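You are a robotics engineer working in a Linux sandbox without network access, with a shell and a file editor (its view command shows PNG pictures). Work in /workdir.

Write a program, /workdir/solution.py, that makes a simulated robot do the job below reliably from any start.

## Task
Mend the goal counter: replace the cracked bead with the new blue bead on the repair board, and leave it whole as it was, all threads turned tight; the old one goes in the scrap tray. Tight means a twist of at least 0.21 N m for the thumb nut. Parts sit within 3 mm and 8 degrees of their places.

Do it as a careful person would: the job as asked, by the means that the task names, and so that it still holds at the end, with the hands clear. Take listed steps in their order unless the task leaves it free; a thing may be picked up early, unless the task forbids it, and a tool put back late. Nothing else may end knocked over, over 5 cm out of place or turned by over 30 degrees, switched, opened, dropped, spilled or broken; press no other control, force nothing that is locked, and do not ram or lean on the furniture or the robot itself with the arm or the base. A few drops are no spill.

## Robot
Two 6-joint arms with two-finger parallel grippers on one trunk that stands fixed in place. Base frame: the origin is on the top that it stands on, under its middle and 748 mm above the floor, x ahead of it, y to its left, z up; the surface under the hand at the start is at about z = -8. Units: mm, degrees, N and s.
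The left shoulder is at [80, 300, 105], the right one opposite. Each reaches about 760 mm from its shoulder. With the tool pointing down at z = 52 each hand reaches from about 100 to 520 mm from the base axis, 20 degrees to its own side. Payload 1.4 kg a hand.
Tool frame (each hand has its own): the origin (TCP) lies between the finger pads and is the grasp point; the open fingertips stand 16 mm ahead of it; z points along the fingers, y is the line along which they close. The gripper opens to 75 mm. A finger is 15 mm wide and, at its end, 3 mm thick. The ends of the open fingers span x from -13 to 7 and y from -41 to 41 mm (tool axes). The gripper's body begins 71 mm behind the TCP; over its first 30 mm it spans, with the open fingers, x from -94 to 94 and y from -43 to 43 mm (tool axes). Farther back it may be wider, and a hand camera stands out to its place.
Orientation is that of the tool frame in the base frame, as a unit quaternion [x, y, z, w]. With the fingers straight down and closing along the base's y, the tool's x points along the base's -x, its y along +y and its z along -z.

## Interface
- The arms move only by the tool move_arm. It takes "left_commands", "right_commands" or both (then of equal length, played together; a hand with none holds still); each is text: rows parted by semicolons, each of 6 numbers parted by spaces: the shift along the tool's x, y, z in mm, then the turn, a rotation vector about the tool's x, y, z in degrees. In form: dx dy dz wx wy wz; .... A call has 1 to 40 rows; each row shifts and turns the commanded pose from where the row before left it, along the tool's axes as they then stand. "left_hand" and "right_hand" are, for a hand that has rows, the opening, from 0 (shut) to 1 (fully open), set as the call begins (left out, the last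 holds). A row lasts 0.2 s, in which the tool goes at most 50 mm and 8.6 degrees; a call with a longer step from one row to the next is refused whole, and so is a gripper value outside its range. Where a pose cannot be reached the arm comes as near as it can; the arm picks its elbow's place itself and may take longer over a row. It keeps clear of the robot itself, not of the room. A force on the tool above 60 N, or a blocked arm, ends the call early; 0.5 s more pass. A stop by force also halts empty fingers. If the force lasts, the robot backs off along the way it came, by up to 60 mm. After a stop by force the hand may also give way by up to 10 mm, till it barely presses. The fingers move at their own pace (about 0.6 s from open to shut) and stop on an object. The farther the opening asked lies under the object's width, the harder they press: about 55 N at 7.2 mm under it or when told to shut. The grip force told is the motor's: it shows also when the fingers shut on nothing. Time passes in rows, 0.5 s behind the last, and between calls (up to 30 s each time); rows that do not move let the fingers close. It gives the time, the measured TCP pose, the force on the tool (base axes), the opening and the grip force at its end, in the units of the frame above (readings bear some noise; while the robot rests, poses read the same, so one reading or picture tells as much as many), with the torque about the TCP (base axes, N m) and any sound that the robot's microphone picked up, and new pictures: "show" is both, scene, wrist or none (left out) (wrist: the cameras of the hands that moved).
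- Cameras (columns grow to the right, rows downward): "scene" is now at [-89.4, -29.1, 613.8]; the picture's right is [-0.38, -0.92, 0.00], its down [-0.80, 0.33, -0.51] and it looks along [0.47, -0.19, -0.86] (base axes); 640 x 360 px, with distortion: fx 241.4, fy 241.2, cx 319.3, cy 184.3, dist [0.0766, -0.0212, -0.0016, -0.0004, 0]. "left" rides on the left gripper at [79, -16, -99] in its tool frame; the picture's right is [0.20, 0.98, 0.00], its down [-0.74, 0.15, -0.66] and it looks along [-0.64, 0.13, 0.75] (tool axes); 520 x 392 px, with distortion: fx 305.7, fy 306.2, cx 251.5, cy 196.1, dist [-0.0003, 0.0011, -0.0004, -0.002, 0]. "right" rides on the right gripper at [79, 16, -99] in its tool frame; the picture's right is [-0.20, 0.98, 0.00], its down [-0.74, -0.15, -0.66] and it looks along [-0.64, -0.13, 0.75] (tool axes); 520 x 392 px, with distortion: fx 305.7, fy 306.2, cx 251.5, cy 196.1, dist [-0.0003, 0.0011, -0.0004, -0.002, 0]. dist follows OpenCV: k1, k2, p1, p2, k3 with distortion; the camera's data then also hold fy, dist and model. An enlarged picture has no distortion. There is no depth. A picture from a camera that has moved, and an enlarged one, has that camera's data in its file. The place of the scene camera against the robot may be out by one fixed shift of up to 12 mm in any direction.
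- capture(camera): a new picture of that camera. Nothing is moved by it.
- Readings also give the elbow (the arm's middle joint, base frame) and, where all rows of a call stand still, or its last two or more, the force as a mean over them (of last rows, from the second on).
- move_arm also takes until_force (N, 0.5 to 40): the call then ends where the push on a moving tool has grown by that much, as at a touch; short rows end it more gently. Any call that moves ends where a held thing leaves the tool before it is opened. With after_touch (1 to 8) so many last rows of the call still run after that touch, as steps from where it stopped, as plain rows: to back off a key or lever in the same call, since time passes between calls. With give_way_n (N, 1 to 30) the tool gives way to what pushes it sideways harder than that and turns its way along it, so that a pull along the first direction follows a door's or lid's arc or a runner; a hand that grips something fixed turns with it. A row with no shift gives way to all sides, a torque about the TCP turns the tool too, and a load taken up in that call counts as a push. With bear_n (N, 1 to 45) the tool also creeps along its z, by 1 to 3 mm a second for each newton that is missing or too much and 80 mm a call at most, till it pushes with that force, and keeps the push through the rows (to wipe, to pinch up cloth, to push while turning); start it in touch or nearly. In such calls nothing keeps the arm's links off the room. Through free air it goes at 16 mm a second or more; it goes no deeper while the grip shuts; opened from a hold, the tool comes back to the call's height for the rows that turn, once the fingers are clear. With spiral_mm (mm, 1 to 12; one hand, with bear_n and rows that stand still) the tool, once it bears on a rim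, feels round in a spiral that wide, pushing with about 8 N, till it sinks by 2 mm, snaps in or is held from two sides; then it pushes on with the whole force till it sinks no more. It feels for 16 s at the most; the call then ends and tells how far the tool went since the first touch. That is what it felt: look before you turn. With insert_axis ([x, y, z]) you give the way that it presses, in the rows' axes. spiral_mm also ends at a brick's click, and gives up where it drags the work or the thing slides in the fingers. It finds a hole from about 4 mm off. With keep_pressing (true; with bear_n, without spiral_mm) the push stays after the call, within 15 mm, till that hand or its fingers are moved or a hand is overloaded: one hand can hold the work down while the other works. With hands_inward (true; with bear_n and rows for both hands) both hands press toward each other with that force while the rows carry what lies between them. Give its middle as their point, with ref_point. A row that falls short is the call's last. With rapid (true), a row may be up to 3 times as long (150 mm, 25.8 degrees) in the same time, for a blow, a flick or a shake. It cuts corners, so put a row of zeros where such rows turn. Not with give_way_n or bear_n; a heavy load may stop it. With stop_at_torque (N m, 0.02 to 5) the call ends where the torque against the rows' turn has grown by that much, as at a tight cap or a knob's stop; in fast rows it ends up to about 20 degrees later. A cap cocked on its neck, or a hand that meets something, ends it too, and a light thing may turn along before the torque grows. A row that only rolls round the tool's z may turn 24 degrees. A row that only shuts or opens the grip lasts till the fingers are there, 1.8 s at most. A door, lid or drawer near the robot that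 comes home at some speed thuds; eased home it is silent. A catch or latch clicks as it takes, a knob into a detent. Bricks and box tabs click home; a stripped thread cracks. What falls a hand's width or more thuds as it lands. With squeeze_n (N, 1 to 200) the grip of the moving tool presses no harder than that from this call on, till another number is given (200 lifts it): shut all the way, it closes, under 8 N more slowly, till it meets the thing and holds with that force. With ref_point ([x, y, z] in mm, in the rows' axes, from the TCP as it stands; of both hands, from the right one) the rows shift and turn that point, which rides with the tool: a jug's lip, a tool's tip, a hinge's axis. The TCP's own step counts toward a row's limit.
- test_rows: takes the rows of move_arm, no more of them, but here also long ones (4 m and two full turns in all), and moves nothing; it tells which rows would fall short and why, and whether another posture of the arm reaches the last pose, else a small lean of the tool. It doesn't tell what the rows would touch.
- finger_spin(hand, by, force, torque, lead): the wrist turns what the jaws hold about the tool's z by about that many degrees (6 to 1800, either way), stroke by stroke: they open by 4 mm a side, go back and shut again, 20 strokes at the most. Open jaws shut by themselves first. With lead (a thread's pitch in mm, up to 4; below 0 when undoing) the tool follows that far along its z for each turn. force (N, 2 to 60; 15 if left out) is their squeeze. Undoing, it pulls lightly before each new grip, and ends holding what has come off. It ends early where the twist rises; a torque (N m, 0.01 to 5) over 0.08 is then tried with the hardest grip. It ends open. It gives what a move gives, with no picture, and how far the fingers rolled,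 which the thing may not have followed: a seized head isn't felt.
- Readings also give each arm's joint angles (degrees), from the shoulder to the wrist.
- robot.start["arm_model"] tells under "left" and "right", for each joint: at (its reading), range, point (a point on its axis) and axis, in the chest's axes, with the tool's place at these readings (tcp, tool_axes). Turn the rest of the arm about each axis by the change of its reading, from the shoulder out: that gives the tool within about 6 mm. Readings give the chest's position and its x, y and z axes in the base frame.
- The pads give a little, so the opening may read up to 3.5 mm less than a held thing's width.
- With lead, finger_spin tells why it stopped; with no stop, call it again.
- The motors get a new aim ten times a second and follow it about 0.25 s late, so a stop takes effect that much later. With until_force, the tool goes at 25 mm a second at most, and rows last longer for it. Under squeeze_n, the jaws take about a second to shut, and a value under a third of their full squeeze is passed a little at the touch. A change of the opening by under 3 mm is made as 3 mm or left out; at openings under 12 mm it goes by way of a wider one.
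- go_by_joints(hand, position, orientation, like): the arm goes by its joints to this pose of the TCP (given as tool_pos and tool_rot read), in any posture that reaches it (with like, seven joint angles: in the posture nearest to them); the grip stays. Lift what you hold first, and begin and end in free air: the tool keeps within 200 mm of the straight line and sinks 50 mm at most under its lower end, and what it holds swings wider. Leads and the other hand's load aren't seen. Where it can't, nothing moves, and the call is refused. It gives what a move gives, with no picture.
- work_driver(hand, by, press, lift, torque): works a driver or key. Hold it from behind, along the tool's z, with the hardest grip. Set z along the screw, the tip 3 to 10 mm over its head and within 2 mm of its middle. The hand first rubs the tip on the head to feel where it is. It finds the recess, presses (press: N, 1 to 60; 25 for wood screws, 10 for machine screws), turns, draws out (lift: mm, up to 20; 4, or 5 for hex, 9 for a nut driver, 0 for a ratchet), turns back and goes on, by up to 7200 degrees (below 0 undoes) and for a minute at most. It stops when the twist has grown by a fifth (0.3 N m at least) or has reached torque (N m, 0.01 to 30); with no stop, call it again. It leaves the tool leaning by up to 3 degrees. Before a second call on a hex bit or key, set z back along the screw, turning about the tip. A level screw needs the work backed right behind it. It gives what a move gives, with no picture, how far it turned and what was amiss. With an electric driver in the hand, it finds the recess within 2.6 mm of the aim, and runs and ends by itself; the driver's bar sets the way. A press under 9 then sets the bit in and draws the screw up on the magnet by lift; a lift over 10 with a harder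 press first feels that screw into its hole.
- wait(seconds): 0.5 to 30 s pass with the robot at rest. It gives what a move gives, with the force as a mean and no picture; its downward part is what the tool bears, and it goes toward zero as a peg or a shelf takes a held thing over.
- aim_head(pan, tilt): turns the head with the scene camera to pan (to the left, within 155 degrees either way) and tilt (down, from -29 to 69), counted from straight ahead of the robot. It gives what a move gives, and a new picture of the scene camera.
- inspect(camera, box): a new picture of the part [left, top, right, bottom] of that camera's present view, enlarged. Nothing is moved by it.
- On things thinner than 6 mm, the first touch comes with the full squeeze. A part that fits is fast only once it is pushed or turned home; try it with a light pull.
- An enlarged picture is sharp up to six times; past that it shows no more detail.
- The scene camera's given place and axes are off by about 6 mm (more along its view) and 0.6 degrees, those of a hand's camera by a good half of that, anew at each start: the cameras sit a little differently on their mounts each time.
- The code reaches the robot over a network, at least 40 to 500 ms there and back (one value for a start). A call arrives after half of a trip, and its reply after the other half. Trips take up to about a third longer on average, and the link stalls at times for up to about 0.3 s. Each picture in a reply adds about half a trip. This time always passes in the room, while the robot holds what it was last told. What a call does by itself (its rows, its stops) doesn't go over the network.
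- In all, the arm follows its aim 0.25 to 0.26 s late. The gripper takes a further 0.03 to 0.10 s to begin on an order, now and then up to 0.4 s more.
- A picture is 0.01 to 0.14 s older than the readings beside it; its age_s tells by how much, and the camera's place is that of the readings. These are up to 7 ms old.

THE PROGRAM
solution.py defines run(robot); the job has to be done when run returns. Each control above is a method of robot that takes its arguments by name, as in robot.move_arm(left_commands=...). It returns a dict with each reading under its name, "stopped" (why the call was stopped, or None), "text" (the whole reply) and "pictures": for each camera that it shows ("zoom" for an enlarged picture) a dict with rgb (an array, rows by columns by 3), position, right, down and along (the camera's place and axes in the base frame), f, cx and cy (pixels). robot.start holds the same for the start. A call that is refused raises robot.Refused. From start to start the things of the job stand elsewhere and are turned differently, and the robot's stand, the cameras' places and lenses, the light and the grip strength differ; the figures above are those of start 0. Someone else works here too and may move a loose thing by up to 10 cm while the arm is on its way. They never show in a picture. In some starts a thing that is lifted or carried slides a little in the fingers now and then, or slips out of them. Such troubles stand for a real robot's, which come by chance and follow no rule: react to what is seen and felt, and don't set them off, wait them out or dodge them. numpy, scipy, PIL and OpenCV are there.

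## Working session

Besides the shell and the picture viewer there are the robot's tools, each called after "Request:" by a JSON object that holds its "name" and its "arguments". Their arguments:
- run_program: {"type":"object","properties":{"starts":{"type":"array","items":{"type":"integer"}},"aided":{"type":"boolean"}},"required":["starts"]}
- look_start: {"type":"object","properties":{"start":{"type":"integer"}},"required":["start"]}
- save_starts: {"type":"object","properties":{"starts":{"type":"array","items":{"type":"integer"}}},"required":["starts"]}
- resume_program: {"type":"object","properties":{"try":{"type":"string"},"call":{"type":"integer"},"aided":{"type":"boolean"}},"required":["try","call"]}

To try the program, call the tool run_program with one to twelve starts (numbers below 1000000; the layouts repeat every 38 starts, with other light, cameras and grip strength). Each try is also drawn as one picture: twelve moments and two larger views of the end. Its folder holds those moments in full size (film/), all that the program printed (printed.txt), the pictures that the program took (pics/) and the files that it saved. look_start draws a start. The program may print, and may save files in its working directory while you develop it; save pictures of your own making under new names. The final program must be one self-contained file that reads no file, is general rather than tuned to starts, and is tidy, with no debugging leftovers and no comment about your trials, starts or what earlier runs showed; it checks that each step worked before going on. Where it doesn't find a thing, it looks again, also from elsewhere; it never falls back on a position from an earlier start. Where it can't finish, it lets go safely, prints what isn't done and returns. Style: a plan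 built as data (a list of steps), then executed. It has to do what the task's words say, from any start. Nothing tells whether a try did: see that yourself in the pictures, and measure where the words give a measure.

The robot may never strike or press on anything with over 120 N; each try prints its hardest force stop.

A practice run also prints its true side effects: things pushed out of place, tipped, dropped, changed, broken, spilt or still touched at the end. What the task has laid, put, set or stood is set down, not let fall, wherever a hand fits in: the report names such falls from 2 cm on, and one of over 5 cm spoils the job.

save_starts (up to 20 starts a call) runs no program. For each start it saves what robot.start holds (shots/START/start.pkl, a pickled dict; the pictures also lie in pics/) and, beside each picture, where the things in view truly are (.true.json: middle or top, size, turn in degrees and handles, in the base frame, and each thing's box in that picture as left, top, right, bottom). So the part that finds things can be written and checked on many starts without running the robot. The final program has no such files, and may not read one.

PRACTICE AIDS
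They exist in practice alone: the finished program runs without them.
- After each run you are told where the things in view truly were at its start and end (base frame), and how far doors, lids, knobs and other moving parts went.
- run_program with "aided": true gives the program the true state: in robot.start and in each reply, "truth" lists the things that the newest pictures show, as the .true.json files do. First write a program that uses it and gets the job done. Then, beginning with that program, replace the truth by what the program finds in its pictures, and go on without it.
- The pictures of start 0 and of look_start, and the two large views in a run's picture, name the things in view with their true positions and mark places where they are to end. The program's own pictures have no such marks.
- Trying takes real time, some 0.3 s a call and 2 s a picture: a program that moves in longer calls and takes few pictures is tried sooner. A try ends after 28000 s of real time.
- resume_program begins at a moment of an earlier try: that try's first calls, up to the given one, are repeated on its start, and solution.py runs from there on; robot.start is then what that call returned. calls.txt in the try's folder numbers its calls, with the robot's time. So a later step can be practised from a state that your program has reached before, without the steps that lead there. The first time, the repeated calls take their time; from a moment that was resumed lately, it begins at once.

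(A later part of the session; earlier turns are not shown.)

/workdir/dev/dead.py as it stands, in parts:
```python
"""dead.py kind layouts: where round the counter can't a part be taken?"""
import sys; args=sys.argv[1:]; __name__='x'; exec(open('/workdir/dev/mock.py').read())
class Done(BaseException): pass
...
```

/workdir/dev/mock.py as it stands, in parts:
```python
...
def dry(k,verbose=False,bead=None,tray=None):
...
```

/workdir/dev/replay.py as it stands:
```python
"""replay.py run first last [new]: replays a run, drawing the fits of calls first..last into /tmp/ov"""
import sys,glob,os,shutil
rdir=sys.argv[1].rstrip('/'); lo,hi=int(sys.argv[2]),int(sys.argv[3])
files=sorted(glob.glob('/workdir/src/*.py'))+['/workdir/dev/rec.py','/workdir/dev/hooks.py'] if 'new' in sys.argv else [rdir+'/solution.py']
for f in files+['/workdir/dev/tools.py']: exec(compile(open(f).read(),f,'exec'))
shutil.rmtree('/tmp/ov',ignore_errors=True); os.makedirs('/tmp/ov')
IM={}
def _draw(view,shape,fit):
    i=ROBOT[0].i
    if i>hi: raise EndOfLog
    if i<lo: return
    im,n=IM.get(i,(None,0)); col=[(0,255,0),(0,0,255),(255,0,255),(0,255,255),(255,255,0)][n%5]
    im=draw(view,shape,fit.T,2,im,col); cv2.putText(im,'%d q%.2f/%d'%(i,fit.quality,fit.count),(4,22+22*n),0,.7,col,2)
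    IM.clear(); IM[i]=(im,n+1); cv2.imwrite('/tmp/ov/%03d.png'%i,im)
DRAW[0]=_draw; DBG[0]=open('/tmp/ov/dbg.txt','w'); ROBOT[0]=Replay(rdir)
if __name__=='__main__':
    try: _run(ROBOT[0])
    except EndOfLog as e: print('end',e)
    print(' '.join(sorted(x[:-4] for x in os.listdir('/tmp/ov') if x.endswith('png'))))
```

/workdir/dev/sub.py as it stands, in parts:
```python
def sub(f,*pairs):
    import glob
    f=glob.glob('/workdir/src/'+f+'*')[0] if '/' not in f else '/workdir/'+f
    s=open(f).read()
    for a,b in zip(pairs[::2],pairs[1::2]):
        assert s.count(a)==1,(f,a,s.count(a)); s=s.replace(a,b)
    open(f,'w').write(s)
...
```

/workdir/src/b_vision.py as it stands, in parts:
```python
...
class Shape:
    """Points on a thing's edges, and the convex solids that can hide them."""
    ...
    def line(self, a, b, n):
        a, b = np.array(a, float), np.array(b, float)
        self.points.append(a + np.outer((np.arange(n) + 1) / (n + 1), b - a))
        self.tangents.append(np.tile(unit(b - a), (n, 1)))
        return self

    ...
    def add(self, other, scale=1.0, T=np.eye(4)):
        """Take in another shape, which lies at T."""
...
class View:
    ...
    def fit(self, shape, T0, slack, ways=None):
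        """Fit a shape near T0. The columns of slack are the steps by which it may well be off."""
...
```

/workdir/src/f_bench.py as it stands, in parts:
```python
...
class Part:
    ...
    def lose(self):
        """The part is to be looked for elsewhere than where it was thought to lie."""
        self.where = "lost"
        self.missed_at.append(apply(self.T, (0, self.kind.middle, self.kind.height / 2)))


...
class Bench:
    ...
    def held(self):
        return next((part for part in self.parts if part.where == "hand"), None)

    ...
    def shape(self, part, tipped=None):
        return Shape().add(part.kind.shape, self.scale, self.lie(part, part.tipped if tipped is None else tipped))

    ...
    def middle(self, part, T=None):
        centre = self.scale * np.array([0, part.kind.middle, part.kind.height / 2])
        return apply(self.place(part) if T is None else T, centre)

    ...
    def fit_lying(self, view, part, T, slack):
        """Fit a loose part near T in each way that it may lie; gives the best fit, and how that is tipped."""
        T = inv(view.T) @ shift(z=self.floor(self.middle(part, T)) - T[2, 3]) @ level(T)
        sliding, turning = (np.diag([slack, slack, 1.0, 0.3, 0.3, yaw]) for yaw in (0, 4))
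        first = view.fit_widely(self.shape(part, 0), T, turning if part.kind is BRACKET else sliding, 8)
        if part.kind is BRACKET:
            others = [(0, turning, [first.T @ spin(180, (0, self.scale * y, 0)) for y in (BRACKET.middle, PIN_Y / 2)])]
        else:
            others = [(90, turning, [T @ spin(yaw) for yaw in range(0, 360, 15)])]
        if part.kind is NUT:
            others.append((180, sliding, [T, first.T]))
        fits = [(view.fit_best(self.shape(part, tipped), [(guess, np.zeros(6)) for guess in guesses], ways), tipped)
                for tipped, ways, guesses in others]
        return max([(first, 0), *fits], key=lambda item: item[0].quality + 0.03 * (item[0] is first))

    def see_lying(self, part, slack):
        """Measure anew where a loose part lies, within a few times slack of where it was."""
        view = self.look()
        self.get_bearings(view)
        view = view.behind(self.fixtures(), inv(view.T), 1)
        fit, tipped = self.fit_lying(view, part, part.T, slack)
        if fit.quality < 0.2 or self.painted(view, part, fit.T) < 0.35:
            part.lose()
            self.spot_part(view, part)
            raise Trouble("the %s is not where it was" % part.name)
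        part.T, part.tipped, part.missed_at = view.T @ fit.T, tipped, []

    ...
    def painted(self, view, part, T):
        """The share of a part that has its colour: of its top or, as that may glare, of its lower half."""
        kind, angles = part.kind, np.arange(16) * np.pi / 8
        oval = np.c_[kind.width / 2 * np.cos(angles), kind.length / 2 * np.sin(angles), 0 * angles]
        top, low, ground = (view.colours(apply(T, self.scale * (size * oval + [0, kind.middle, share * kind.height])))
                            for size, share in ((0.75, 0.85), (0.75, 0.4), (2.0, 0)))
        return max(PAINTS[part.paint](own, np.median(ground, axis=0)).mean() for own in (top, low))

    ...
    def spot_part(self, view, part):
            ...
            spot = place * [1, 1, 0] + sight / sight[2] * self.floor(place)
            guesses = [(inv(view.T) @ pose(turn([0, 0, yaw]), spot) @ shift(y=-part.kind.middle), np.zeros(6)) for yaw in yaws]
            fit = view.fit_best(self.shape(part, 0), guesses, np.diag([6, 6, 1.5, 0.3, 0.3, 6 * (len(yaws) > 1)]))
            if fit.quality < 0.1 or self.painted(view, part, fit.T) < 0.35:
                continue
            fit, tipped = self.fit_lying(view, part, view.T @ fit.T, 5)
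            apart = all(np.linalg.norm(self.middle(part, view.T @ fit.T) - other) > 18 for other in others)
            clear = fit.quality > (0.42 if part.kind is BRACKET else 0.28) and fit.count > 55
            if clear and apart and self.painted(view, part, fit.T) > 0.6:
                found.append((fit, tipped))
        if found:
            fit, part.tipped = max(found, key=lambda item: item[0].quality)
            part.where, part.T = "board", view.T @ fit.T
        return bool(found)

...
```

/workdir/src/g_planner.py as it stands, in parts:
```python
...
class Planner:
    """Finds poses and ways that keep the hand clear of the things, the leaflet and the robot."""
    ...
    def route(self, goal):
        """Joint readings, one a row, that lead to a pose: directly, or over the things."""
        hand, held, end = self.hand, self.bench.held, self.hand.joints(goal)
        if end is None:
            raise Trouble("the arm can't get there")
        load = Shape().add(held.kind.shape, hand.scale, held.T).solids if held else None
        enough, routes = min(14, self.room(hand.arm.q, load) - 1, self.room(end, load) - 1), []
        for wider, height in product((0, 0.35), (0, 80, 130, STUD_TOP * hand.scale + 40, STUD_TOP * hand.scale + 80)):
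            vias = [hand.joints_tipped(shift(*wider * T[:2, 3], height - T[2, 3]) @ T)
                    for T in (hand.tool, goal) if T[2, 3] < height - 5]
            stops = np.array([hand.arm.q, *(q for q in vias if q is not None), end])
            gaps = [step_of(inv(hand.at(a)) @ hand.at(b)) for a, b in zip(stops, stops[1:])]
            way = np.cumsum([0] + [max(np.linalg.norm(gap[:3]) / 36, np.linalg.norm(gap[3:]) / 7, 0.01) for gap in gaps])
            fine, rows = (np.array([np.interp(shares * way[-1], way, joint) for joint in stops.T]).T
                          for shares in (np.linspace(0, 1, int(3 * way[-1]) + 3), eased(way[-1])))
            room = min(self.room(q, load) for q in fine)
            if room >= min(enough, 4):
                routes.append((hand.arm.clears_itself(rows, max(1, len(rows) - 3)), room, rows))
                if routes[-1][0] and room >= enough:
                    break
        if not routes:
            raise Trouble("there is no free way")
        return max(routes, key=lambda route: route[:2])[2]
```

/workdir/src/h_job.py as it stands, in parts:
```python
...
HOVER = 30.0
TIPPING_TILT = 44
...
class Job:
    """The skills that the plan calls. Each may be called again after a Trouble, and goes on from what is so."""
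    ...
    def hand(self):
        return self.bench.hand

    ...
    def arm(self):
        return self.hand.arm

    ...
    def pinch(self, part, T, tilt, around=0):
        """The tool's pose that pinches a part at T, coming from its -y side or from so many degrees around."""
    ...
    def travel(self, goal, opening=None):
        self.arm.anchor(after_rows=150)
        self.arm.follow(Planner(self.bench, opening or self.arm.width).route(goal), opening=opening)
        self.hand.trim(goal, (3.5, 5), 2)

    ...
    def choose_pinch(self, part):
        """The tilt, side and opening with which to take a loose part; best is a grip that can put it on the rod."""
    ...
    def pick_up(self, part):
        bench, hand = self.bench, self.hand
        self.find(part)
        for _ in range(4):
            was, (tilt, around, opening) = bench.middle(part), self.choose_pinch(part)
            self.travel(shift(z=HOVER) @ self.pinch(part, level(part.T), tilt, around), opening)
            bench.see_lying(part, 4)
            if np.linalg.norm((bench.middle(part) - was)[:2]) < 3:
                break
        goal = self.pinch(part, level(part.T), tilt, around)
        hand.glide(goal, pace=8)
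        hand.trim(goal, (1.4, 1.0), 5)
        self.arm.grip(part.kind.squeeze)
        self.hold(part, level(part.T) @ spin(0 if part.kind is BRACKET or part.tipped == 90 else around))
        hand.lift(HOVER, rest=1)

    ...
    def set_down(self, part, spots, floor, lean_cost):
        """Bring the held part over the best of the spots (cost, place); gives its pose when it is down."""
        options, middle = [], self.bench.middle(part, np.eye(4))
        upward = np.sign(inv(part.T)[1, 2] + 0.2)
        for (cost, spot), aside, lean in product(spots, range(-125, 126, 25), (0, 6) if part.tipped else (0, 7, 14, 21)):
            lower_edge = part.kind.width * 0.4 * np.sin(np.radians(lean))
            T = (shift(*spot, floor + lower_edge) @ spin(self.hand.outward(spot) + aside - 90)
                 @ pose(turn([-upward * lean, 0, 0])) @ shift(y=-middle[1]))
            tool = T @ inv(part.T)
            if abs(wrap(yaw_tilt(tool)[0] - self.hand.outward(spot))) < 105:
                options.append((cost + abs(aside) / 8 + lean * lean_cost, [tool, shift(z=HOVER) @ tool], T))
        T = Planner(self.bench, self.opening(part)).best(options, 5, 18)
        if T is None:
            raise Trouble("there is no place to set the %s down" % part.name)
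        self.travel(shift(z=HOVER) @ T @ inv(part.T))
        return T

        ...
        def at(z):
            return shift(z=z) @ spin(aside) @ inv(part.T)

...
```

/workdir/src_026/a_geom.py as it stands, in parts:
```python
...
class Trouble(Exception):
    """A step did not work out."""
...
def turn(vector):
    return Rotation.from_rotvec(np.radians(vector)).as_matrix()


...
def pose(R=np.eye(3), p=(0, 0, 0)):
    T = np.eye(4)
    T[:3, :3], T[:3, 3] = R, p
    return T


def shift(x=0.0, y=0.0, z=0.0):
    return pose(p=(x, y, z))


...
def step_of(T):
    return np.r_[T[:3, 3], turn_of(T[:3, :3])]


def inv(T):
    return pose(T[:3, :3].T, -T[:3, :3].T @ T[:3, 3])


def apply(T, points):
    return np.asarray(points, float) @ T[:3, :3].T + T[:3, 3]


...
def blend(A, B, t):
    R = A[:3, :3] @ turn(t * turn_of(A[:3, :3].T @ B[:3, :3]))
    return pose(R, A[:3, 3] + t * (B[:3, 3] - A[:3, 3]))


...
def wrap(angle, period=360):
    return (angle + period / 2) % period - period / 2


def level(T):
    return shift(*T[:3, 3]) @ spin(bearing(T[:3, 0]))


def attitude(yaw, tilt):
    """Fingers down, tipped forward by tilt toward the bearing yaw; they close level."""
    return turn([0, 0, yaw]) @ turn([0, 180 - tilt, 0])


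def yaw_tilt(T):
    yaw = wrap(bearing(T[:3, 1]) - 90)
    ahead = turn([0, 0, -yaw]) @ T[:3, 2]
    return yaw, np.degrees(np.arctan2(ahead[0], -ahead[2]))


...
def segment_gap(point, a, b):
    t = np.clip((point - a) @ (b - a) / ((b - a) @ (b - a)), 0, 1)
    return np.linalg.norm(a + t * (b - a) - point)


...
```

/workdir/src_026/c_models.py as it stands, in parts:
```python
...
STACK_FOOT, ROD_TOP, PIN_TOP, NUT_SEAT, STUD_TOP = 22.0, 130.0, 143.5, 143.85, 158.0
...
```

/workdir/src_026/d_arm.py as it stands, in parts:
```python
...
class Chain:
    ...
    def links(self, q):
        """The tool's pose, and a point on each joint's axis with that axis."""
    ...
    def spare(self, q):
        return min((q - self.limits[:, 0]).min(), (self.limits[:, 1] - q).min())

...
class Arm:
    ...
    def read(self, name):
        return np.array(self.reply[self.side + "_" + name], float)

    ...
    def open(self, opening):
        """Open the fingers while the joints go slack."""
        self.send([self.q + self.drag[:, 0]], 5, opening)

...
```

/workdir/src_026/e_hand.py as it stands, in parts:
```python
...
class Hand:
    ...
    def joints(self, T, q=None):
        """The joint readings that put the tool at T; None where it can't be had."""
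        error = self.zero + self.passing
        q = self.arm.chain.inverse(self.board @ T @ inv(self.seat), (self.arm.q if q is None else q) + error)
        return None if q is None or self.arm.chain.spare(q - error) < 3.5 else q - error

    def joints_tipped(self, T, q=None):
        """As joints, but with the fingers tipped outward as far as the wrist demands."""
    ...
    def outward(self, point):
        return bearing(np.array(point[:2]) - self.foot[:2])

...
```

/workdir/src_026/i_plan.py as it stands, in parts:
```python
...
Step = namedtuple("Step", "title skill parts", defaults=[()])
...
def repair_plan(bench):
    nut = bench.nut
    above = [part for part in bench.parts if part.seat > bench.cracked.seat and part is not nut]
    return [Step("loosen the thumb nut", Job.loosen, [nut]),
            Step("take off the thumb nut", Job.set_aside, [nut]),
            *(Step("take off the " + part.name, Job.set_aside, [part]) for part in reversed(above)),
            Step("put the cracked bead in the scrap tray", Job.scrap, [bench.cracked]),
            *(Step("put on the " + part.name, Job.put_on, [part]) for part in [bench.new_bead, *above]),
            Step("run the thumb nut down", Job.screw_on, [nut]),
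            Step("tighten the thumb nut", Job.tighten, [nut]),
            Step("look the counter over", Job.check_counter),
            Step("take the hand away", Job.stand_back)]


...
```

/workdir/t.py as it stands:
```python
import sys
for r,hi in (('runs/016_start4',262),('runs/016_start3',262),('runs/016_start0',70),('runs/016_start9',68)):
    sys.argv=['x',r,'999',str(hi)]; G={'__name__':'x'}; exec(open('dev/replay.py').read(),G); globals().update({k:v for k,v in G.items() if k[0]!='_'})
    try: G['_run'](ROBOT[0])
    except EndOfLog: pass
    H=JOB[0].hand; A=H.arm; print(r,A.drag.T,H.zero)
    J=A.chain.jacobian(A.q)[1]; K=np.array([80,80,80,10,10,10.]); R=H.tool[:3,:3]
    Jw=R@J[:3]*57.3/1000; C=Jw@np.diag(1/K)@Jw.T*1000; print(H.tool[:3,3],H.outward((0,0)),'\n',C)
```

```bash
cd /workdir && cat dev/sub.py && cat dev/mock.py && cat dev/hooks.py && cat /tmp/t.py
```

```text
def sub(f,*pairs):
    import glob
    f=glob.glob('/workdir/src/'+f+'*')[0] if '/' not in f else '/workdir/'+f
    s=open(f).read()
    for a,b in zip(pairs[::2],pairs[1::2]):
        assert s.count(a)==1,(f,a,s.count(a)); s=s.replace(a,b)
    open(f,'w').write(s)
def redef(f,name,text):
    import glob,re
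    f=glob.glob('/workdir/src/'+f+'*')[0]; s=open(f).read()
    m=list(re.finditer(r'^( *)def %s\(.*\n(?:\1 +.*\n|\n(?=\1 +\S))*'%name,s,re.M)); assert len(m)==1,(name,len(m))
    open(f,'w').write(s[:m[0].start()]+text.lstrip('\n')+s[m[0].end()+(not text):])
import glob,sys
for f in sorted(glob.glob('/workdir/src/*.py'))+['/workdir/dev/tools.py']: exec(compile(open(f).read(),f,'exec'))
# kinematic dry run: no vision, perfect arm
def things(k):
    out=[]
    for j in sorted(int(d.split('/')[-1]) for d in glob.glob('/workdir/shots/*')):
        if j%38==k:
            for c in ('scene','left','right'):
                t=json.load(open('/workdir/shots/%d/pics/000_%s.true.json'%(j,c))); out+=t['things'] if isinstance(t,dict) else t
    return out
def dry(k,verbose=False,bead=None,tray=None):
    st=pickle.load(open('/workdir/shots/%d/start.pkl'%k,'rb')); t=things(k); g=lambda n:[x for x in t if x['name']==n]
    b=g('repair board')[0]; s=(b['size'][0]+b['size'][1])/760; B=pose(turn([0,0,b['yaw']]),b['centre'][:2]+[b['foot_top_z'][0]+9*s])
    class R:
        start=st
        class Refused(Exception): pass
    job=Job(R()); be=job.bench; S=dict(t=0,log=[],start=99)
    def follow(a,path,free=True,rest=4,opening=None,fingers_first=False,**o):
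        S['t']+=.2*(len(path)+rest+3*fingers_first)+.7
        if S.get('rise') is a: S['start']=min(Planner(be,75).room(q) for q in [a.q]+list(path))
        a.q=np.array(path[-1])
        if opening is not None: a.width=max(opening,24)
    Arm.follow=follow; Arm.open=lambda a,opening: follow(a,[a.q],opening=opening,rest=5); Arm.grip=lambda a,s: a.open(0); Arm.anchor=lambda a,**k:0
    Job.twist=lambda a:1; Job.feel_for_clinging=lambda *a:0; Hand.trim=lambda *a:True; Hand.find_fingers=lambda a:setattr(a,'fingers_seen',True); Arm.clears_itself=Bench.see_lean=lambda *a:True
    Bench.look=Bench.see_counter=Bench.get_bearings=Bench.see_on_rod=Bench.see_lying=Bench.spot_tray=lambda *a,**k:True; Bench.frame_lift=lambda *a:0
    be.hand=Hand(min(be.arms,key=lambda arm: np.linalg.norm(arm.chain.points[0]-apply(B,(-40,0,0)))),B,s); S['rise']=be.hand.arm
    job.raise_arms(); S['rise']=None; be.head=np.eye(4); S['job']=job; globals()['LAST']=S
    nb=[x for x in g('blue bead') if x['centre'][2]<25]; tr=g('scrap tray')
    be.new_bead.where='board'; be.new_bead.T=shift(*(bead or (apply(inv(B),nb[0]['centre'])[:2] if nb else (-140,-110))))
    be.tray=shift(*(tray or (apply(inv(B),tr[0]['centre'])[:2] if tr else (150,-30))))@spin(tr[0]['yaw']-b['yaw'] if tr else 0)
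    be.cracked=be.beads[2]; be.new_bead.seat=be.cracked.seat
    def best(p,options,least,ample,_b=_best):
        r=_b(p,options,least,ample); n=sys._getframe(1).f_code.co_name
        if r is not True and n!='reach_round':
            o=[o for o in options if o[2] is r]
            room=min(p.room(p.hand.joints(T)) for T in o[0][1]) if o else -1
            S['log'].append('%s:%s/%.0f'%(n[:2],None if r is None else ','.join('%.0f'%v for v in (r if isinstance(r,tuple) else r[:2,3])),room))
        return r
    Planner.best=best
    def rr(j,n): e=_rr(j,n); S['log'].append('sw%.0f'%(e[1]-e[0])); return e
    Job.reach_round=rr
    t0=time.time(); ok=execute(job,[Step('learn',Job.learn_hand),Step('b',Job.stand_back)]+repair_plan(be))
    print(k,be.hand.arm.side[0],ok,'r%.0f o%.0f st%.0f t%.0f cpu%.0f'%(np.hypot(*be.hand.foot[:2]),be.hand.outward((0,0)),S['start'],S['t'],time.time()-t0),' '.join(x for x in S['log'] if verbose or x[:2] in ('dr','wa','sw') or 'None' in x or x is [y for y in S['log'] if y[:2]=='ch'][0]))
_best=Planner.best; _rr=Job.reach_round
if __name__=='__main__':
    for k in sys.argv[2:]: dry(int(k),sys.argv[1]=='v')


# ---- development hooks
DBG = [None]; JOB = [None]; DRAW = [None]
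def dbg(*a):
    if DBG[0] is None: DBG[0] = open('dbg.txt', 'w')
    R = ROBOT[0]
    print('[%d %.0f]' % (R.i, TIME(R)), *['%.2f' % x if isinstance(x, (float, np.floating)) else x for x in a], file=DBG[0], flush=True)
def hook(cls, name, after=None, before=None):
    orig = getattr(cls, name)
    def f(s, *a, **k):
        pre = before(s, *a, **k) if before else None
        try: r = orig(s, *a, **k)
        except Trouble as e:
            if not getattr(e, 'told', 0): dbg('!!', name, e); e.told = 1
            raise
        if after: after(s, pre, r, *a, **k)
        return r
    setattr(cls, name, f)
LASTFIT = [None]; DEPTH = [0]
def _fit_pre(s, *a, **k): DEPTH[0] += 1
def _fit_post(s, pre, r, shape, *a, **k):
    DEPTH[0] -= 1
    if DEPTH[0] == 0:
        LASTFIT[0] = r
        if DRAW[0]: DRAW[0](s, shape, r)
for n in ('fit', 'fit_best'): hook(View, n, _fit_post, _fit_pre)
def fq(): return 'q%.2f/%d' % (LASTFIT[0].quality, LASTFIT[0].count) if LASTFIT[0] else ''
def tool_txt(T): return '%s y%.0f t%.0f' % (T[:3, 3].round(1), *yaw_tilt(T))
hook(Job, '__init__', lambda s, *a: JOB.__setitem__(0, s))
hook(Hand, 'find_fingers', lambda s, p, r: dbg(' fingers', r, fq(), step_of(inv(s.arm.told_mount) @ s.mount)))
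hook(Hand, 'locate', lambda s, p, r, *a, **k: dbg('  locate', r, fq(), 'd', s.tool[:3, 3] - p[:3, 3], 's%.3f' % s.scale, tool_txt(s.tool)), lambda s, *a, **k: s.tool)
hook(Hand, 'trim', lambda s, p, r, goal, *a, **k: dbg('  trim', r, 'n%d' % (ROBOT[0].i - p), apply(s.tool, (0, 0, 12)) - apply(goal, (0, 0, 12))) if ROBOT[0].i > p else None, lambda s, *a, **k: ROBOT[0].i)
hook(Hand, 'glide', lambda s, p, r, goal, *a, **k: dbg('  glide', tool_txt(goal), 'miss', s.tool[:3, 3] - goal[:3, 3], 'F', s.arm.read('contact_force').round(1), 'w', s.arm.width))
hook(Hand, 'wiggle', lambda s, p, r, goal, rad, sw: dbg('  wiggle', rad, 'miss', s.tool[:3, 3] - goal[:3, 3], 'F', s.arm.read('contact_force').round(1)))
hook(Arm, 'open', lambda s, p, r, o: dbg('  open', float(o), 'w', s.width) if abs(s.width - o) > 1 else None)
hook(Arm, 'anchor', lambda s, p, r, **k: dbg('  anchor', step_of(inv(s.aim) @ s.read_pose)) if s.rows_added == 0 and abs(step_of(inv(s.aim) @ s.read_pose)).max() > 1 else None)
hook(Arm, 'grip', lambda s, p, r, o: dbg('  grip', o, 'w', s.width, 'f', float(s.read('finger_force'))))
def _take(s, p, r, reply):
    extra = [l for l in reply.get('text', '').split('\n') if l and (not l.startswith(('time_s', 'left', 'right', 'chest', 'head')) or 'reach' in l)]
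    if extra and ROBOT[0] and ROBOT[0].i: dbg('  ##', ' | '.join(extra)[:300])
hook(Arm, 'take', _take)
hook(Bench, 'take_board', lambda s, p, r, *a: dbg(' board', fq(), s.hand.arm.side, step_of(s.hand.board), s.hand.scale))
hook(Bench, 'see_held', lambda s, p, r, v: dbg('  held', s.held.name, fq(), 'd', step_of(inv(p) @ s.held.T), 'at', step_of(s.place(s.held))), lambda s, v: s.held.T)
hook(Bench, 'see_on_rod', lambda s, p, r, v, part, c=0: dbg('  on rod', part.name, r, fq(), 'rise', p, '->', part.rise, step_of(v.T @ LASTFIT[0].T)[[0, 1, 3, 4]]), lambda s, v, part, c=0: part.rise)
hook(Bench, 'frame_lift', lambda s, p, r, z, risen: dbg('  frame lift', r, 'of', risen, fq()))
hook(Bench, 'see_lying', lambda s, p, r, part, sl: dbg('  lying', part.name, 'tip%d' % part.tipped, fq(), step_of(part.T), 'd', part.T[:3, 3] - p[:3, 3]), lambda s, part, sl: part.T)
hook(Bench, 'spot_part', lambda s, p, r, v, part: dbg('  spot', part.name, r, 'tip%d' % part.tipped, step_of(part.T) if r else ''))
hook(Bench, 'spot_tray', lambda s, p, r, v, l=0: dbg('  tray', r, step_of(s.tray) if r else ''))
hook(Job, 'travel', lambda s, p, r, goal, *a, **k: dbg('  travel', tool_txt(goal), 'miss', s.hand.tool[:3, 3] - goal[:3, 3], 'w', s.arm.width))
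hook(Job, 'stroke', lambda s, p, r, nut, a, b, sq: dbg('  stroke %.0f->%.0f' % (a, b), 'got %.1f' % yaw_tilt(s.hand.tool)[0], 'w', s.arm.width, 'f', float(s.arm.read('finger_force')), 'M', s.arm.read('moment'), 'off', (s.hand.tool - s.nut_pose(nut, b))[:3, 3], 'rise', nut.rise))
hook(Job, 'twist', lambda s, p, r: dbg('  twist %.3f' % r, 'yaw %.1f' % yaw_tilt(s.hand.tool)[0], 'w', s.arm.width, 'f', float(s.arm.read('finger_force')), 'F', s.arm.read('contact_force'), 'M', s.arm.read('moment')))
for n in ('raise_arms', 'learn_hand', 'read_beads', 'find_tray', 'pick_up', 'park', 'scrap', 'draw_off', 'thread_on', 'loosen', 'unscrew', 'screw_on', 'tighten', 'regroup', 'check_counter', 'give_up'):
    hook(Job, n, None, (lambda n: lambda s, *a: dbg('==', n, *[getattr(x, 'name', '') for x in a]))(n))
hook(Job, 'read_beads', lambda s, p, r: dbg('  beads', [b.name for b in s.bench.beads]))
_T = [0]
def TIME(R): _T[0] = R.last.get('time_s', _T[0]); return _T[0]
hook(Arm, 'clears_itself', lambda s, p, r, *a: None if r else dbg('  not clear', tool_txt(s.chain.forward(a[0][-1]))))
hook(Bench, 'see_lean', lambda s, p, r: dbg('  lean', fq(), apply(s.hand.tool @ s.hand.mount @ LASTFIT[0].T, (0, 0, STUD_TOP))))
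hook(Bench, 'fit_lying', lambda s, p, r, *a: LASTFIT.__setitem__(0, r[0]))
__name__='x'; exec(open('/workdir/dev/t_spot.py').read())
Q=[]; F=[]; _fb=View.fit_best
def fb(*a,**k): r=_fb(*a,**k); F.append(r.quality); return r
View.fit_best=fb
for f in sorted(glob.glob('/workdir/spots2/*.pkl')):
    be,view,part,truth=load(f)
    if part.where=='lost':
        if '498' in f: t=time.time(); print(f[-12:],part.name,be.spot_part(view,part),part.tipped,time.time()-t)
        continue
    F.clear(); v=view.behind(be.fixtures(),inv(view.T),1); ft,tip=be.fit_lying(v,part,shift(2,-2)@part.T,4)
    if tip or F[0]-max(F[1:])<0.06: print(os.path.basename(f),part.name,tip,np.array(F))
    else: Q.append((part.name,F[0]-max(F[1:])))
for n in sorted({q[0] for q in Q}): print(n,np.percentile([q[1] for q in Q if q[0]==n],[0,10,50]))
```

```bash
cd /workdir && cat > /tmp/e.py <<'EOF'
exec(open('dev/sub.py').read())
sub('f','''        return max([(first, 0), *fits], key=lambda item: item[0].quality + 0.03 * (item[0] is first))''',
'''        return max([(first, 0), *fits], key=lambda item: item[0].quality + 0.03 * (item[0] is first) - 0.06 * (item[1] == 90))''',
'''        if fit.quality < 0.2 or self.painted(view, part, fit.T) < 0.35:
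            part.lose()''','''        if fit.quality < 0.2 or self.painted(view, part, fit.T @ self.lie(part, tipped)) < 0.35:
            part.lose()''',
'''            if clear and apart and self.painted(view, part, fit.T) > 0.6:''','''            if clear and apart and self.painted(view, part, fit.T @ self.lie(part, tipped)) > 0.6:''')
sub('g','''Shape().add(held.kind.shape, hand.scale, held.T).solids''','''Shape().add(self.bench.shape(held), T=held.T).solids''')
sub('h','''            was, (tilt, around, opening) = bench.middle(part), self.choose_pinch(part)
            self.travel(shift(z=HOVER) @ self.pinch(part, level(part.T), tilt, around), opening)
            bench.see_lying(part, 4)
            if np.linalg.norm((bench.middle(part) - was)[:2]) < 3:
                break
        goal = self.pinch(part, level(part.T), tilt, around)
''','''            tilt, around, opening = self.choose_pinch(part)
            tipped, planned = part.tipped, self.pinch(part, level(part.T), tilt, around)
            self.travel(shift(z=HOVER) @ planned, opening)
            bench.see_lying(part, 4)
            goal = self.pinch(part, level(part.T), tilt, around)
            if part.tipped == tipped and (abs(step_of(inv(planned) @ goal)) < [3, 3, 3, 8, 8, 8]).all():
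                break
        else:
            raise Trouble("the %s doesn't lie still" % part.name)
''',
'''range(-125, 126, 25), (0, 6) if part.tipped else (0, 7, 14, 21)):''','''range(-175, 176, 25), range(0, 8 if part.tipped else 22, 7)):''',
'''            tool = T @ inv(part.T)
            if abs(wrap(yaw_tilt(tool)[0] - self.hand.outward(spot))) < 105:
                options.append((cost + abs(aside) / 8 + lean * lean_cost, [tool, shift(z=HOVER) @ tool], T))
''','''            tool = T @ inv(part.T)
            poses = [tool, shift(z=HOVER) @ tool] + [self.pinch(part, level(T), TIPPING_TILT)] * (part.tipped == 90)
            off_line = abs(wrap(yaw_tilt(tool)[0] - self.hand.outward(spot)))
            if off_line < 105:
                options.append((cost + abs(aside) / 8 + lean * lean_cost, poses, T))
''')
sub('h','range(-175, 176, 25)','range(-125, 126, 25)','''            off_line = abs(wrap(yaw_tilt(tool)[0] - self.hand.outward(spot)))
            if off_line < 105:
''','''            if abs(wrap(yaw_tilt(tool)[0] - self.hand.outward(spot))) < 105:
''')
EOF
python3 /tmp/e.py && cat > dev/mock_tip.py <<'EOF'
__name__='x'; exec(open('/workdir/dev/mock.py').read())
_rp=repair_plan
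def flip(job,part):
    part.tipped=180; LAST['log'].clear(); LAST['log'].append('ch'); LAST['t']=0
def repair_plan(be):
    p=_rp(be); i=[s.title for s in p].index('run the thumb nut down')
    return p[:2]+[Step('flip',flip,[be.nut]),Step('f',Job.set_aside,[be.nut])]
for k in sys.argv[1:]: dry(int(k),True)
EOF
time python3 dev/mock_tip.py 0 1 2 3 4 5 6 7
```

```text
0 r True r281 o63 st47 t72 cpu11 ch ch:44,-20,41/4 se:0,-95/13 ch:44,0,41/12 se:38,-95/11 ch:32,55,41/21 se:-124,38/18
Trying to f: there is no place to set the thumb nut down.
Trying to f: there is no place to set the thumb nut down.
Trying to f: there is no place to set the thumb nut down.
Trying to f: there is no place to set the thumb nut down.
Trying to f: there is no place to set the thumb nut down.
Trying to f: there is no place to set the thumb nut down.
Trying to f: there is no place to set the thumb nut down.
Trying to f: there is no place to set the thumb nut down.
While letting go: there is no place to set the thumb nut down.
While letting go: there is no place to set the thumb nut down.
While letting go: there is no place to set the thumb nut down.
Not done: f.
1 l False r278 o103 st20 t13 cpu45 ch ch:44,0,40/3 se:None/-1 se:None/-1 se:None/-1 se:None/-1 se:None/-1 se:None/-1 se:None/-1 se:None/-1 se:None/-1 se:None/-1 se:None/-1
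2 r True r301 o63 st44 t67 cpu9 ch ch:44,0,42/4 se:-10,-110/16 ch:44,0,42/12 se:60,-100/11 ch:32,75,42/26 se:50,-90/24
Trying to f: there is no place to set the thumb nut down.
Trying to f: there is no place to set the thumb nut down.
Trying to f: there is no place to set the thumb nut down.
Trying to f: there is no place to set the thumb nut down.
Trying to f: there is no place to set the thumb nut down.
Trying to f: there is no place to set the thumb nut down.
Trying to f: there is no place to set the thumb nut down.
Trying to f: there is no place to set the thumb nut down.
While letting go: there is no place to set the thumb nut down.
While letting go: there is no place to set the thumb nut down.
While letting go: there is no place to set the thumb nut down.
Not done: f.
3 l False r317 o52 st28 t12 cpu52 ch ch:44,0,42/3 se:None/-1 se:None/-1 se:None/-1 se:None/-1 se:None/-1 se:None/-1 se:None/-1 se:None/-1 se:None/-1 se:None/-1 se:None/-1
4 l True r305 o70 st34 t68 cpu11 ch ch:44,0,40/3 se:-56,-94/14 ch:44,0,40/11 se:56,-103/11 ch:32,85,40/21 se:56,-84/21
5 l True r278 o103 st93 t70 cpu11 ch ch:44,0,41/3 se:-173,-106/9 ch:44,0,41/8 se:-134,-106/12 ch:32,285,41/20 se:-125,-38/19
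6 l True r220 o86 st3 t69 cpu9 ch ch:44,45,40/3 se:93,84/7 ch:44,0,40/7 se:65,84/11 ch:32,105,40/9 se:102,84/18
7 l True r320 o52 st33 t72 cpu12 ch ch:44,0,44/3 se:-65,-86/5 ch:44,0,44/5 se:108,-119/12 ch:32,55,44/11 se:-97,32/20
real	2m41.783s
user	2m41.932s
sys	0m0.052s
```

```bash
cd /workdir && cat > /tmp/t2.py <<'EOF'
__name__='x'; exec(open('/workdir/dev/mock.py').read())
repair_plan=lambda be:[]
dry(1); job=LAST['job']; hand=job.hand; be=job.bench; pl=Planner(be,40); pl.points=np.array([[0,0,1e4]])
print(hand.arm.chain.limits.round().tolist())
for reach in (170,210,250,290,330,370,410,450):
    spot=hand.foot*[1,1,0]+turn([0,0,20])@[reach,0,0]; line=[]
    for aside in range(0,181,15):
        ok=[]
        for tilt in range(-60,61,4):
            T=pose(attitude(20+aside,tilt),spot+[0,0,18]); qs=[hand.joints(T),hand.joints(shift(z=30)@T)]
            if all(q is not None and hand.arm.chain.spare(q)>5.5 for q in qs): ok.append(tilt)
        line.append('%d:%s'%(aside,'%d..%d'%(min(ok),max(ok)) if ok else '-'))
    print(reach,*line)
EOF
python3 /tmp/t2.py
```

```text
Traceback (most recent call last):
  File "/tmp/t2.py", line 3, in <module>
    dry(1); job=LAST['job']; hand=job.hand; be=job.bench; pl=Planner(be,40); pl.points=np.array([[0,0,1e4]])
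    ~~~^^^
  File "<string>", line 43, in dry
  File "<string>", line 43, in <genexpr>
IndexError: list index out of range
```

```bash
cd /workdir && sed -i 's/^dry(1);/dry(1,True);/' /tmp/t2.py && python3 /tmp/t2.py
```

```text
1 l True r278 o103 st20 t29 cpu0 fa:19,-83/49 fa:31,-39/51 fa:-10,-49/51 fa:-10,-84/30 fa:52,-67/37
[[-148.0, 173.0], [-88.0, 118.0], [2.0, 175.0], [-88.0, 88.0], [2.0, 178.0], [-118.0, 118.0]]
170 0:-32..48 15:-32..48 30:-36..60 45:-40..60 60:-48..56 75:-60..44 90:-60..32 105:-60..20 120:-60..4 135:-60..-12 150:-40..-28 165:- 180:-
210 0:-28..48 15:-28..52 30:-32..60 45:-36..60 60:-44..60 75:-56..52 90:-60..36 105:-60..20 120:-60..4 135:-60..-20 150:- 165:- 180:-
250 0:-24..52 15:-24..56 30:-24..60 45:-32..60 60:-40..60 75:-48..56 90:-60..40 105:-60..20 120:-60..0 135:-60..-28 150:- 165:- 180:-
290 0:-16..60 15:-20..60 30:-20..60 45:-24..60 60:-32..60 75:-44..60 90:-60..44 105:-60..24 120:-60..0 135:-60..-40 150:- 165:- 180:-
330 0:-12..60 15:-12..60 30:-16..60 45:-20..60 60:-28..60 75:-40..60 90:-60..44 105:-60..24 120:-60..-4 135:- 150:- 165:- 180:-
370 0:-8..60 15:-8..60 30:-8..60 45:-12..60 60:-20..60 75:-32..60 90:-56..48 105:-60..24 120:-60..-4 135:- 150:- 165:- 180:-
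410 0:0..60 15:0..60 30:-4..60 45:-4..60 60:-8..60 75:-20..60 90:-48..48 105:-60..24 120:-60..-8 135:- 150:- 165:- 180:-
450 0:4..60 15:4..60 30:4..60 45:4..60 60:0..60 75:-4..60 90:-36..36 105:-60..16 120:-60..-8 135:- 150:- 165:- 180:-
```

```bash
cd /workdir && python3 -c "
exec(open('dev/sub.py').read())
sub('h','range(-125, 126, 25)','range(-120, 121, 20)')" && (python3 dev/mock_tip.py $(seq 0 18) | grep -v '^While\|^Trying' > /tmp/a.txt & python3 dev/mock_tip.py $(seq 19 37) | grep -v '^While\|^Trying' > /tmp/b.txt; wait; cut -c1-150 /tmp/a.txt /tmp/b.txt | awk '{print $1,$3,$10,$11,$12,$13,$14,NF}')
```

```text
Not f.      3
0 False ch:44,-20,41/4 se:29,-105/10 se:29,-105/10 se:29,-105/10 se:29,-105/10 17
Not f.      3
1 False ch:44,0,40/3 se:9,-76/9 ch:44,0,40/8 ch:44,0,40/8 ch:44,0,40/8 18
2 True ch:44,0,42/4 se:-20,-100/16 ch:44,0,42/12 se:50,-110/12 ch:32,60,42/12 15
3 True ch:44,0,42/3 se:129,-109/13 ch:44,0,42/12 se:89,-59/13 ch:32,70,42/10 15
4 True ch:44,0,40/3 se:-56,-94/14 ch:44,0,40/11 se:56,-103/12 ch:32,90,40/21 15
5 True ch:44,0,41/3 se:-173,-106/11 ch:44,0,41/9 se:-125,-106/12 ch:32,300,41/13 15
6 True ch:44,40,40/3 se:37,93/10 ch:44,0,40/8 se:47,93/11 ch:32,130,40/10 15
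7 True ch:44,0,44/3 se:-65,-76/6 ch:44,0,44/4 se:86,-11/12 ch:32,110,44/9 15
8 True ch:44,0,43/3 se:-31,-103/15 ch:44,0,43/12 se:62,-113/13 ch:32,80,43/35 15
9 True ch:44,0,43/3 se:-62,-73/8 ch:44,0,43/6 se:-31,-83/12 ch:32,-100,43/15 15
10 True ch:44,0,41/3 se:-134,29/9 ch:44,0,41/11 se:67,86/12 ch:32,110,41/14 15
11 True ch:44,0,41/3 se:-29,-108/13 ch:44,0,41/11 se:-29,-108/11 ch:32,-30,41/23 15
12 True ch:44,0,44/4 se:189,84/16 ch:44,0,44/13 se:126,63/11 ch:28,80,44/16 15
13 True ch:44,0,43/3 se:-42,-84/9 ch:44,0,43/12 se:73,-115/12 ch:32,100,43/11 15
14 True ch:44,0,41/3 se:19,-105/14 ch:44,0,41/11 se:57,-105/12 ch:32,80,41/10 15
15 True ch:44,0,44/3 se:-54,-107/8 ch:44,0,44/12 se:-140,-43/11 ch:32,280,44/22 15
Not f.      3
16 False ch:44,0,43/4 se:52,-114/9 se:52,-114/9 se:52,-114/9 se:52,-114/9 18
17 True ch:44,0,40/3 se:86,-57/12 ch:44,0,40/10 se:86,-38/11 ch:32,60,40/13 15
18 True ch:44,0,42/3 se:-69,-108/15 ch:44,0,42/12 se:-49,-99/12 ch:32,60,42/21 15
19 True ch:44,0,41/3 se:-133,29/9 ch:44,0,41/11 se:76,76/12 ch:32,100,41/15 15
20 True ch:44,-0,43/3 se:198,10/15 ch:44,0,43/12 se:83,-10/11 ch:32,60,43/12 15
21 True ch:44,10,40/3 se:178,-19/14 ch:44,0,40/11 se:121,-37/11 ch:32,60,40/13 15
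22 True ch:44,0,43/3 se:199,10/16 ch:44,0,43/12 se:115,-10/11 ch:32,60,43/20 15
23 True ch:44,0,43/3 se:-122,-41/10 ch:44,0,43/12 se:-193,31/13 ch:32,-80,43/15 15
24 True ch:44,0,40/3 se:19,-102/13 ch:44,0,40/10 se:47,-102/12 ch:32,80,40/27 15
25 True ch:44,0,40/3 se:28,94/8 ch:44,0,40/8 se:38,94/11 ch:32,140,40/9 15
26 True ch:44,0,41/4 se:57,-105/7 ch:44,0,41/5 se:57,-105/11 ch:32,70,41/10 15
27 True ch:44,0,40/3 se:168,56/8 ch:44,0,40/11 se:84,28/12 ch:32,60,40/14 15
28 True ch:44,40,43/3 se:-198,-115/15 ch:44,0,43/12 se:-136,-31/13 ch:32,280,43/14 15
29 True ch:44,0,42/3 se:-161,-110/12 ch:44,0,42/10 se:-70,-110/11 ch:32,310,42/10 15
Not f.      3
30 False ch:44,-0,41/3 se:59,-107/8 se:59,-107/8 se:59,-107/8 se:59,-107/8 18
31 True ch:44,0,44/3 se:-42,-105/14 ch:44,0,44/12 se:-21,-84/12 ch:32,-60,44/11 15
32 True ch:44,0,42/3 se:-30,-98/11 ch:44,0,42/11 se:-20,-79/11 ch:32,-110,42/12 15
33 True ch:44,0,40/4 se:47,-104/15 ch:44,0,40/12 se:-28,-85/11 ch:36,280,40/12 15
34 True ch:44,20,40/3 se:19,-104/14 ch:44,0,40/11 se:57,-104/12 ch:32,100,40/22 15
35 True ch:44,-0,41/3 se:-134,-105/13 ch:44,0,41/11 se:-134,-19/11 ch:32,-60,41/11 15
Not f.      3
36 False ch:44,0,43/3 se:10,-104/13 se:10,-104/13 se:10,-104/13 se:10,-104/13 18
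37 True ch:44,-0,40/3 se:-129,-28/9 ch:44,0,40/7 se:-120,28/10 ch:32,-90,40/11 15
```

```bash
cd /workdir && cat > /tmp/t3.py <<'EOF'
import sys; ks=sys.argv[1:]; sys.argv=sys.argv[:1]
exec(open('/workdir/dev/mock_tip.py').read())
ATTEMPTS=1; Job.give_up=lambda s:0
_route=Planner.route; _room=Planner.room
def route(p,goal):
    L=[]
    def room(s,q,load=None): r=_room(s,q,load); L.append((r,q)); return r
    Planner.room=room
    try: return _route(p,goal)
    except Trouble:
        print('from',p.hand.arm.q.round(),'to',p.hand.joints(goal).round(),'ends',L[0][0],L[1][0])
        idx=[i for i,(r,q) in enumerate(L) if np.allclose(q,p.hand.arm.q)][1:]+[len(L)]
        for a,b in zip(idx,idx[1:]):
            i=a+np.argmin([r for r,q in L[a:b]]); r,q=L[i]; T=p.hand.at(q)
            flange, (_, shoulder, elbow, *_), _ = p.hand.arm.chain.links(q); lens=apply(flange,p.lens)
            print('  %d/%d room %.0f'%(i-a,b-a,r),T[:3,3].round(),np.round(yaw_tilt(T)),'arm %.0f %.0f'%(segment_gap(lens, shoulder * [1, 1, 0], shoulder) - 80, segment_gap(lens, shoulder, elbow) - 75))
        raise
    finally: Planner.room=_room
Planner.route=route
for k in ks: dry(int(k),True)
EOF
python3 /tmp/t3.py 0 1 16 2>&1 | cut -c1-200
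```

```text
from [ 55.00 -21.00 148.00  12.00 109.00  22.00] to [-24.00  25.00 108.00  80.00  68.00  30.00] ends 21.37949519594078 19.883157260386113
  22/51 room -47 [-33.00 -32.00  13.00] [ 38.00   8.00] arm 70 75
  27/56 room -30 [-28.00 -38.00  45.00] [ 35.00   5.00] arm 77 78
  29/61 room -8 [-25.00 -38.00  97.00] [ 37.00  10.00] arm 84 75
  30/69 room 4 [-27.00 -33.00 159.00] [ 42.00  18.00] arm 104 80
  47/67 room -11 [  3.00 -44.00  87.00] [22.00 -7.00] arm 128 93
  22/51 room -47 [-33.00 -32.00  13.00] [ 38.00   8.00] arm 70 75
  28/58 room -33 [-20.00 -37.00  43.00] [ 36.00   6.00] arm 81 82
  29/62 room -10 [-15.00 -38.00  98.00] [ 36.00  11.00] arm 87 79
  45/64 room -13 [ -7.00 -44.00  69.00] [21.00 -9.00] arm 125 98
  46/67 room -12 [ -9.00 -30.00  87.00] [25.00 -6.00] arm 136 102
Trying to f: there is no free way.
Not done: f.
0 r False r281 o63 st47 t9 cpu7 ch ch:44,-20,41/4 se:29,-105/10
from [-43.00  16.00 120.00  73.00  62.00  40.00] to [ 15.00  -7.00 131.00  71.00 132.00 111.00] ends 13.74960825957125 10.10878476482047
  18/38 room -7 [  31.00 -106.00   27.00] [-177.00    0.00] arm 138 140
  19/43 room 4 [  32.00 -105.00   56.00] [-178.00   -4.00] arm 144 139
  37/44 room 0 [ 20.00 -95.00  46.00] [-173.00   32.00] arm 136 141
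  51/56 room 4 [ 21.00 -91.00  49.00] [-174.00   34.00] arm 136 141
  18/38 room -7 [  31.00 -106.00   27.00] [-177.00    0.00] arm 138 140
  18/38 room -7 [  31.00 -106.00   27.00] [-177.00    0.00] arm 138 140
  33/41 room -1 [  17.00 -102.00   38.00] [-173.00   32.00] arm 130 136
  38/45 room 2 [  18.00 -102.00   45.00] [-173.00   31.00] arm 129 134
  18/38 room -7 [  31.00 -106.00   27.00] [-177.00    0.00] arm 138 140
  18/38 room -7 [  31.00 -106.00   27.00] [-177.00    0.00] arm 138 140
Trying to f: there is no free way.
Not done: f.
1 l False r278 o103 st20 t22 cpu7 ch ch:44,0,40/3 se:9,-76/9 ch:44,0,40/8
from [ 50.00 -22.00 149.00   9.00  90.00   0.00] to [-30.00  25.00 107.00  81.00  68.00  30.00] ends 24.311105708044536 27.446663369861625
  21/60 room -48 [-46.00  -9.00  17.00] [ 60.00  15.00] arm 50 55
  28/64 room -36 [-31.00 -21.00  49.00] [ 51.00  10.00] arm 58 60
  26/70 room -11 [-46.00  -6.00 104.00] [ 63.00  22.00] arm 64 62
  43/73 room -12 [ -8.00 -20.00  98.00] [ 42.00   2.00] arm 107 80
  47/76 room -10 [ -1.00 -16.00 113.00] [ 40.00   1.00] arm 124 84
  21/60 room -48 [-46.00  -9.00  17.00] [ 60.00  15.00] arm 50 55
  30/67 room -42 [-20.00 -11.00  46.00] [ 51.00  11.00] arm 71 73
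  28/72 room -12 [-38.00   5.00 102.00] [ 60.00  21.00] arm 79 76
  50/74 room -12 [  2.00 -29.00  78.00] [30.00 -7.00] arm 122 89
  51/77 room -11 [ -1.00 -14.00  97.00] [35.00 -4.00] arm 134 93
Trying to f: there is no free way.
Not done: f.
16 r False r276 o66 st39 t9 cpu7 ch ch:44,0,43/4 se:52,-114/9
```

```bash
cd /workdir && cat > /tmp/e.py <<'EOF'
exec(open('dev/sub.py').read())
sub('g','''        for wider, height in product((0, 0.35), (0, 80, 130, STUD_TOP * hand.scale + 40, STUD_TOP * hand.scale + 80)):
            vias = [hand.joints_tipped(shift(*wider * T[:2, 3], height - T[2, 3]) @ T)
                    for T in (hand.tool, goal) if T[2, 3] < height - 5]
            stops = np.array([hand.arm.q, *(q for q in vias if q is not None), end])
''','''        heights = (0, 80, 130, STUD_TOP * hand.scale + 40, STUD_TOP * hand.scale + 80)
        for pieces, wider, height in product((1, 4), (0, 0.35), heights):
            raised = [shift(*wider * T[:2, 3], height - T[2, 3]) @ T for T in (hand.tool, goal) if T[2, 3] < height - 5]
            vias = [hand.joints_tipped(blend(a, b, (i + 1) / pieces))
                    for a, b in zip([hand.tool, *raised], [*raised, goal]) for i in range(pieces)]
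            stops = np.array([hand.arm.q, *(q for q in vias[:-1] if q is not None), end])
''')
EOF
python3 /tmp/e.py; python3 /tmp/t3.py 0 1 16 30 36 2>&1 | cut -c1-200; python3 /tmp/t.py
```

```text
0 r True r281 o63 st47 t70 cpu13 ch ch:44,-20,41/4 se:29,-105/10 ch:44,0,41/8 se:57,-105/10 ch:32,50,41/13 se:-124,38/18
1 l True r278 o103 st20 t72 cpu14 ch ch:44,0,40/3 se:9,-76/9 ch:44,0,40/8 se:85,76/12 ch:32,80,40/9 se:-123,-38/19
16 r True r276 o66 st39 t71 cpu13 ch ch:44,0,43/4 se:52,-114/9 ch:44,0,43/8 se:73,-114/12 ch:32,50,43/10 se:-146,42/18
30 l True r269 o66 st33 t71 cpu13 ch ch:44,-0,41/3 se:59,-107/8 ch:44,0,41/6 se:59,-107/10 ch:32,80,41/17 se:-127,107/23
36 l True r292 o70 st19 t71 cpu13 ch ch:44,0,43/3 se:10,-104/13 ch:44,0,43/12 se:73,-114/11 ch:32,70,43/12 se:-146,42/18
023_start18_304.pkl bumper 0 [ 0.35  0.33]
023_start23_285.pkl bumper 0 [ 0.38  0.32]
023_start25_331.pkl bumper 0 [ 0.40  0.35]
023_start26_183.pkl end bracket 0 [ 0.56  0.53]
023_start26_404.pkl end bracket 0 [ 0.61  0.56]
023_start27_221.pkl end bracket 0 [ 0.61  0.56]
023_start27_431.pkl end bracket 0 [ 0.60  0.55]
023_start30_190.pkl bumper 0 [ 0.35  0.34]
023_start30_392.pkl end bracket 0 [ 0.48  0.43]
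023_start32_285.pkl bumper 0 [ 0.34  0.37]
023_start32_303.pkl end bracket 0 [ 0.63  0.58]
t498_108.pkl thumb nut True 0 2.832847833633423
026_start498_112.pkl thumb nut 180 [ 0.26  0.14  0.41]
026_start498_125.pkl thumb nut 180 [ 0.30  0.14  0.36]
026_start498_280.pkl bumper 0 [ 0.36  0.34]
t498_297.pkl bumper False 0 0.559206485748291
t498_298.pkl bumper True 90 2.3254106044769287
t498_301.pkl bumper True 0 1.3114895820617676
026_start498_304.pkl bumper 0 [ 0.30  0.30]
t498_315.pkl bumper True 0 1.4612016677856445
026_start498_318.pkl bumper 0 [ 0.33  0.34]
rt498_33.pkl new bead True 0 0.45618510246276855
026_start498_361.pkl thumb nut 180 [ 0.32  0.18  0.39]
blue bead [ 0.20  0.22  0.31]
bumper [ 0.06  0.08  0.12]
cracked bead [ 0.20  0.23  0.24]
end bracket [ 0.07  0.07  0.11]
new bead [ 0.19  0.21  0.28]
thumb nut [ 0.16  0.18  0.23]
white bead [ 0.27  0.29  0.35]
```

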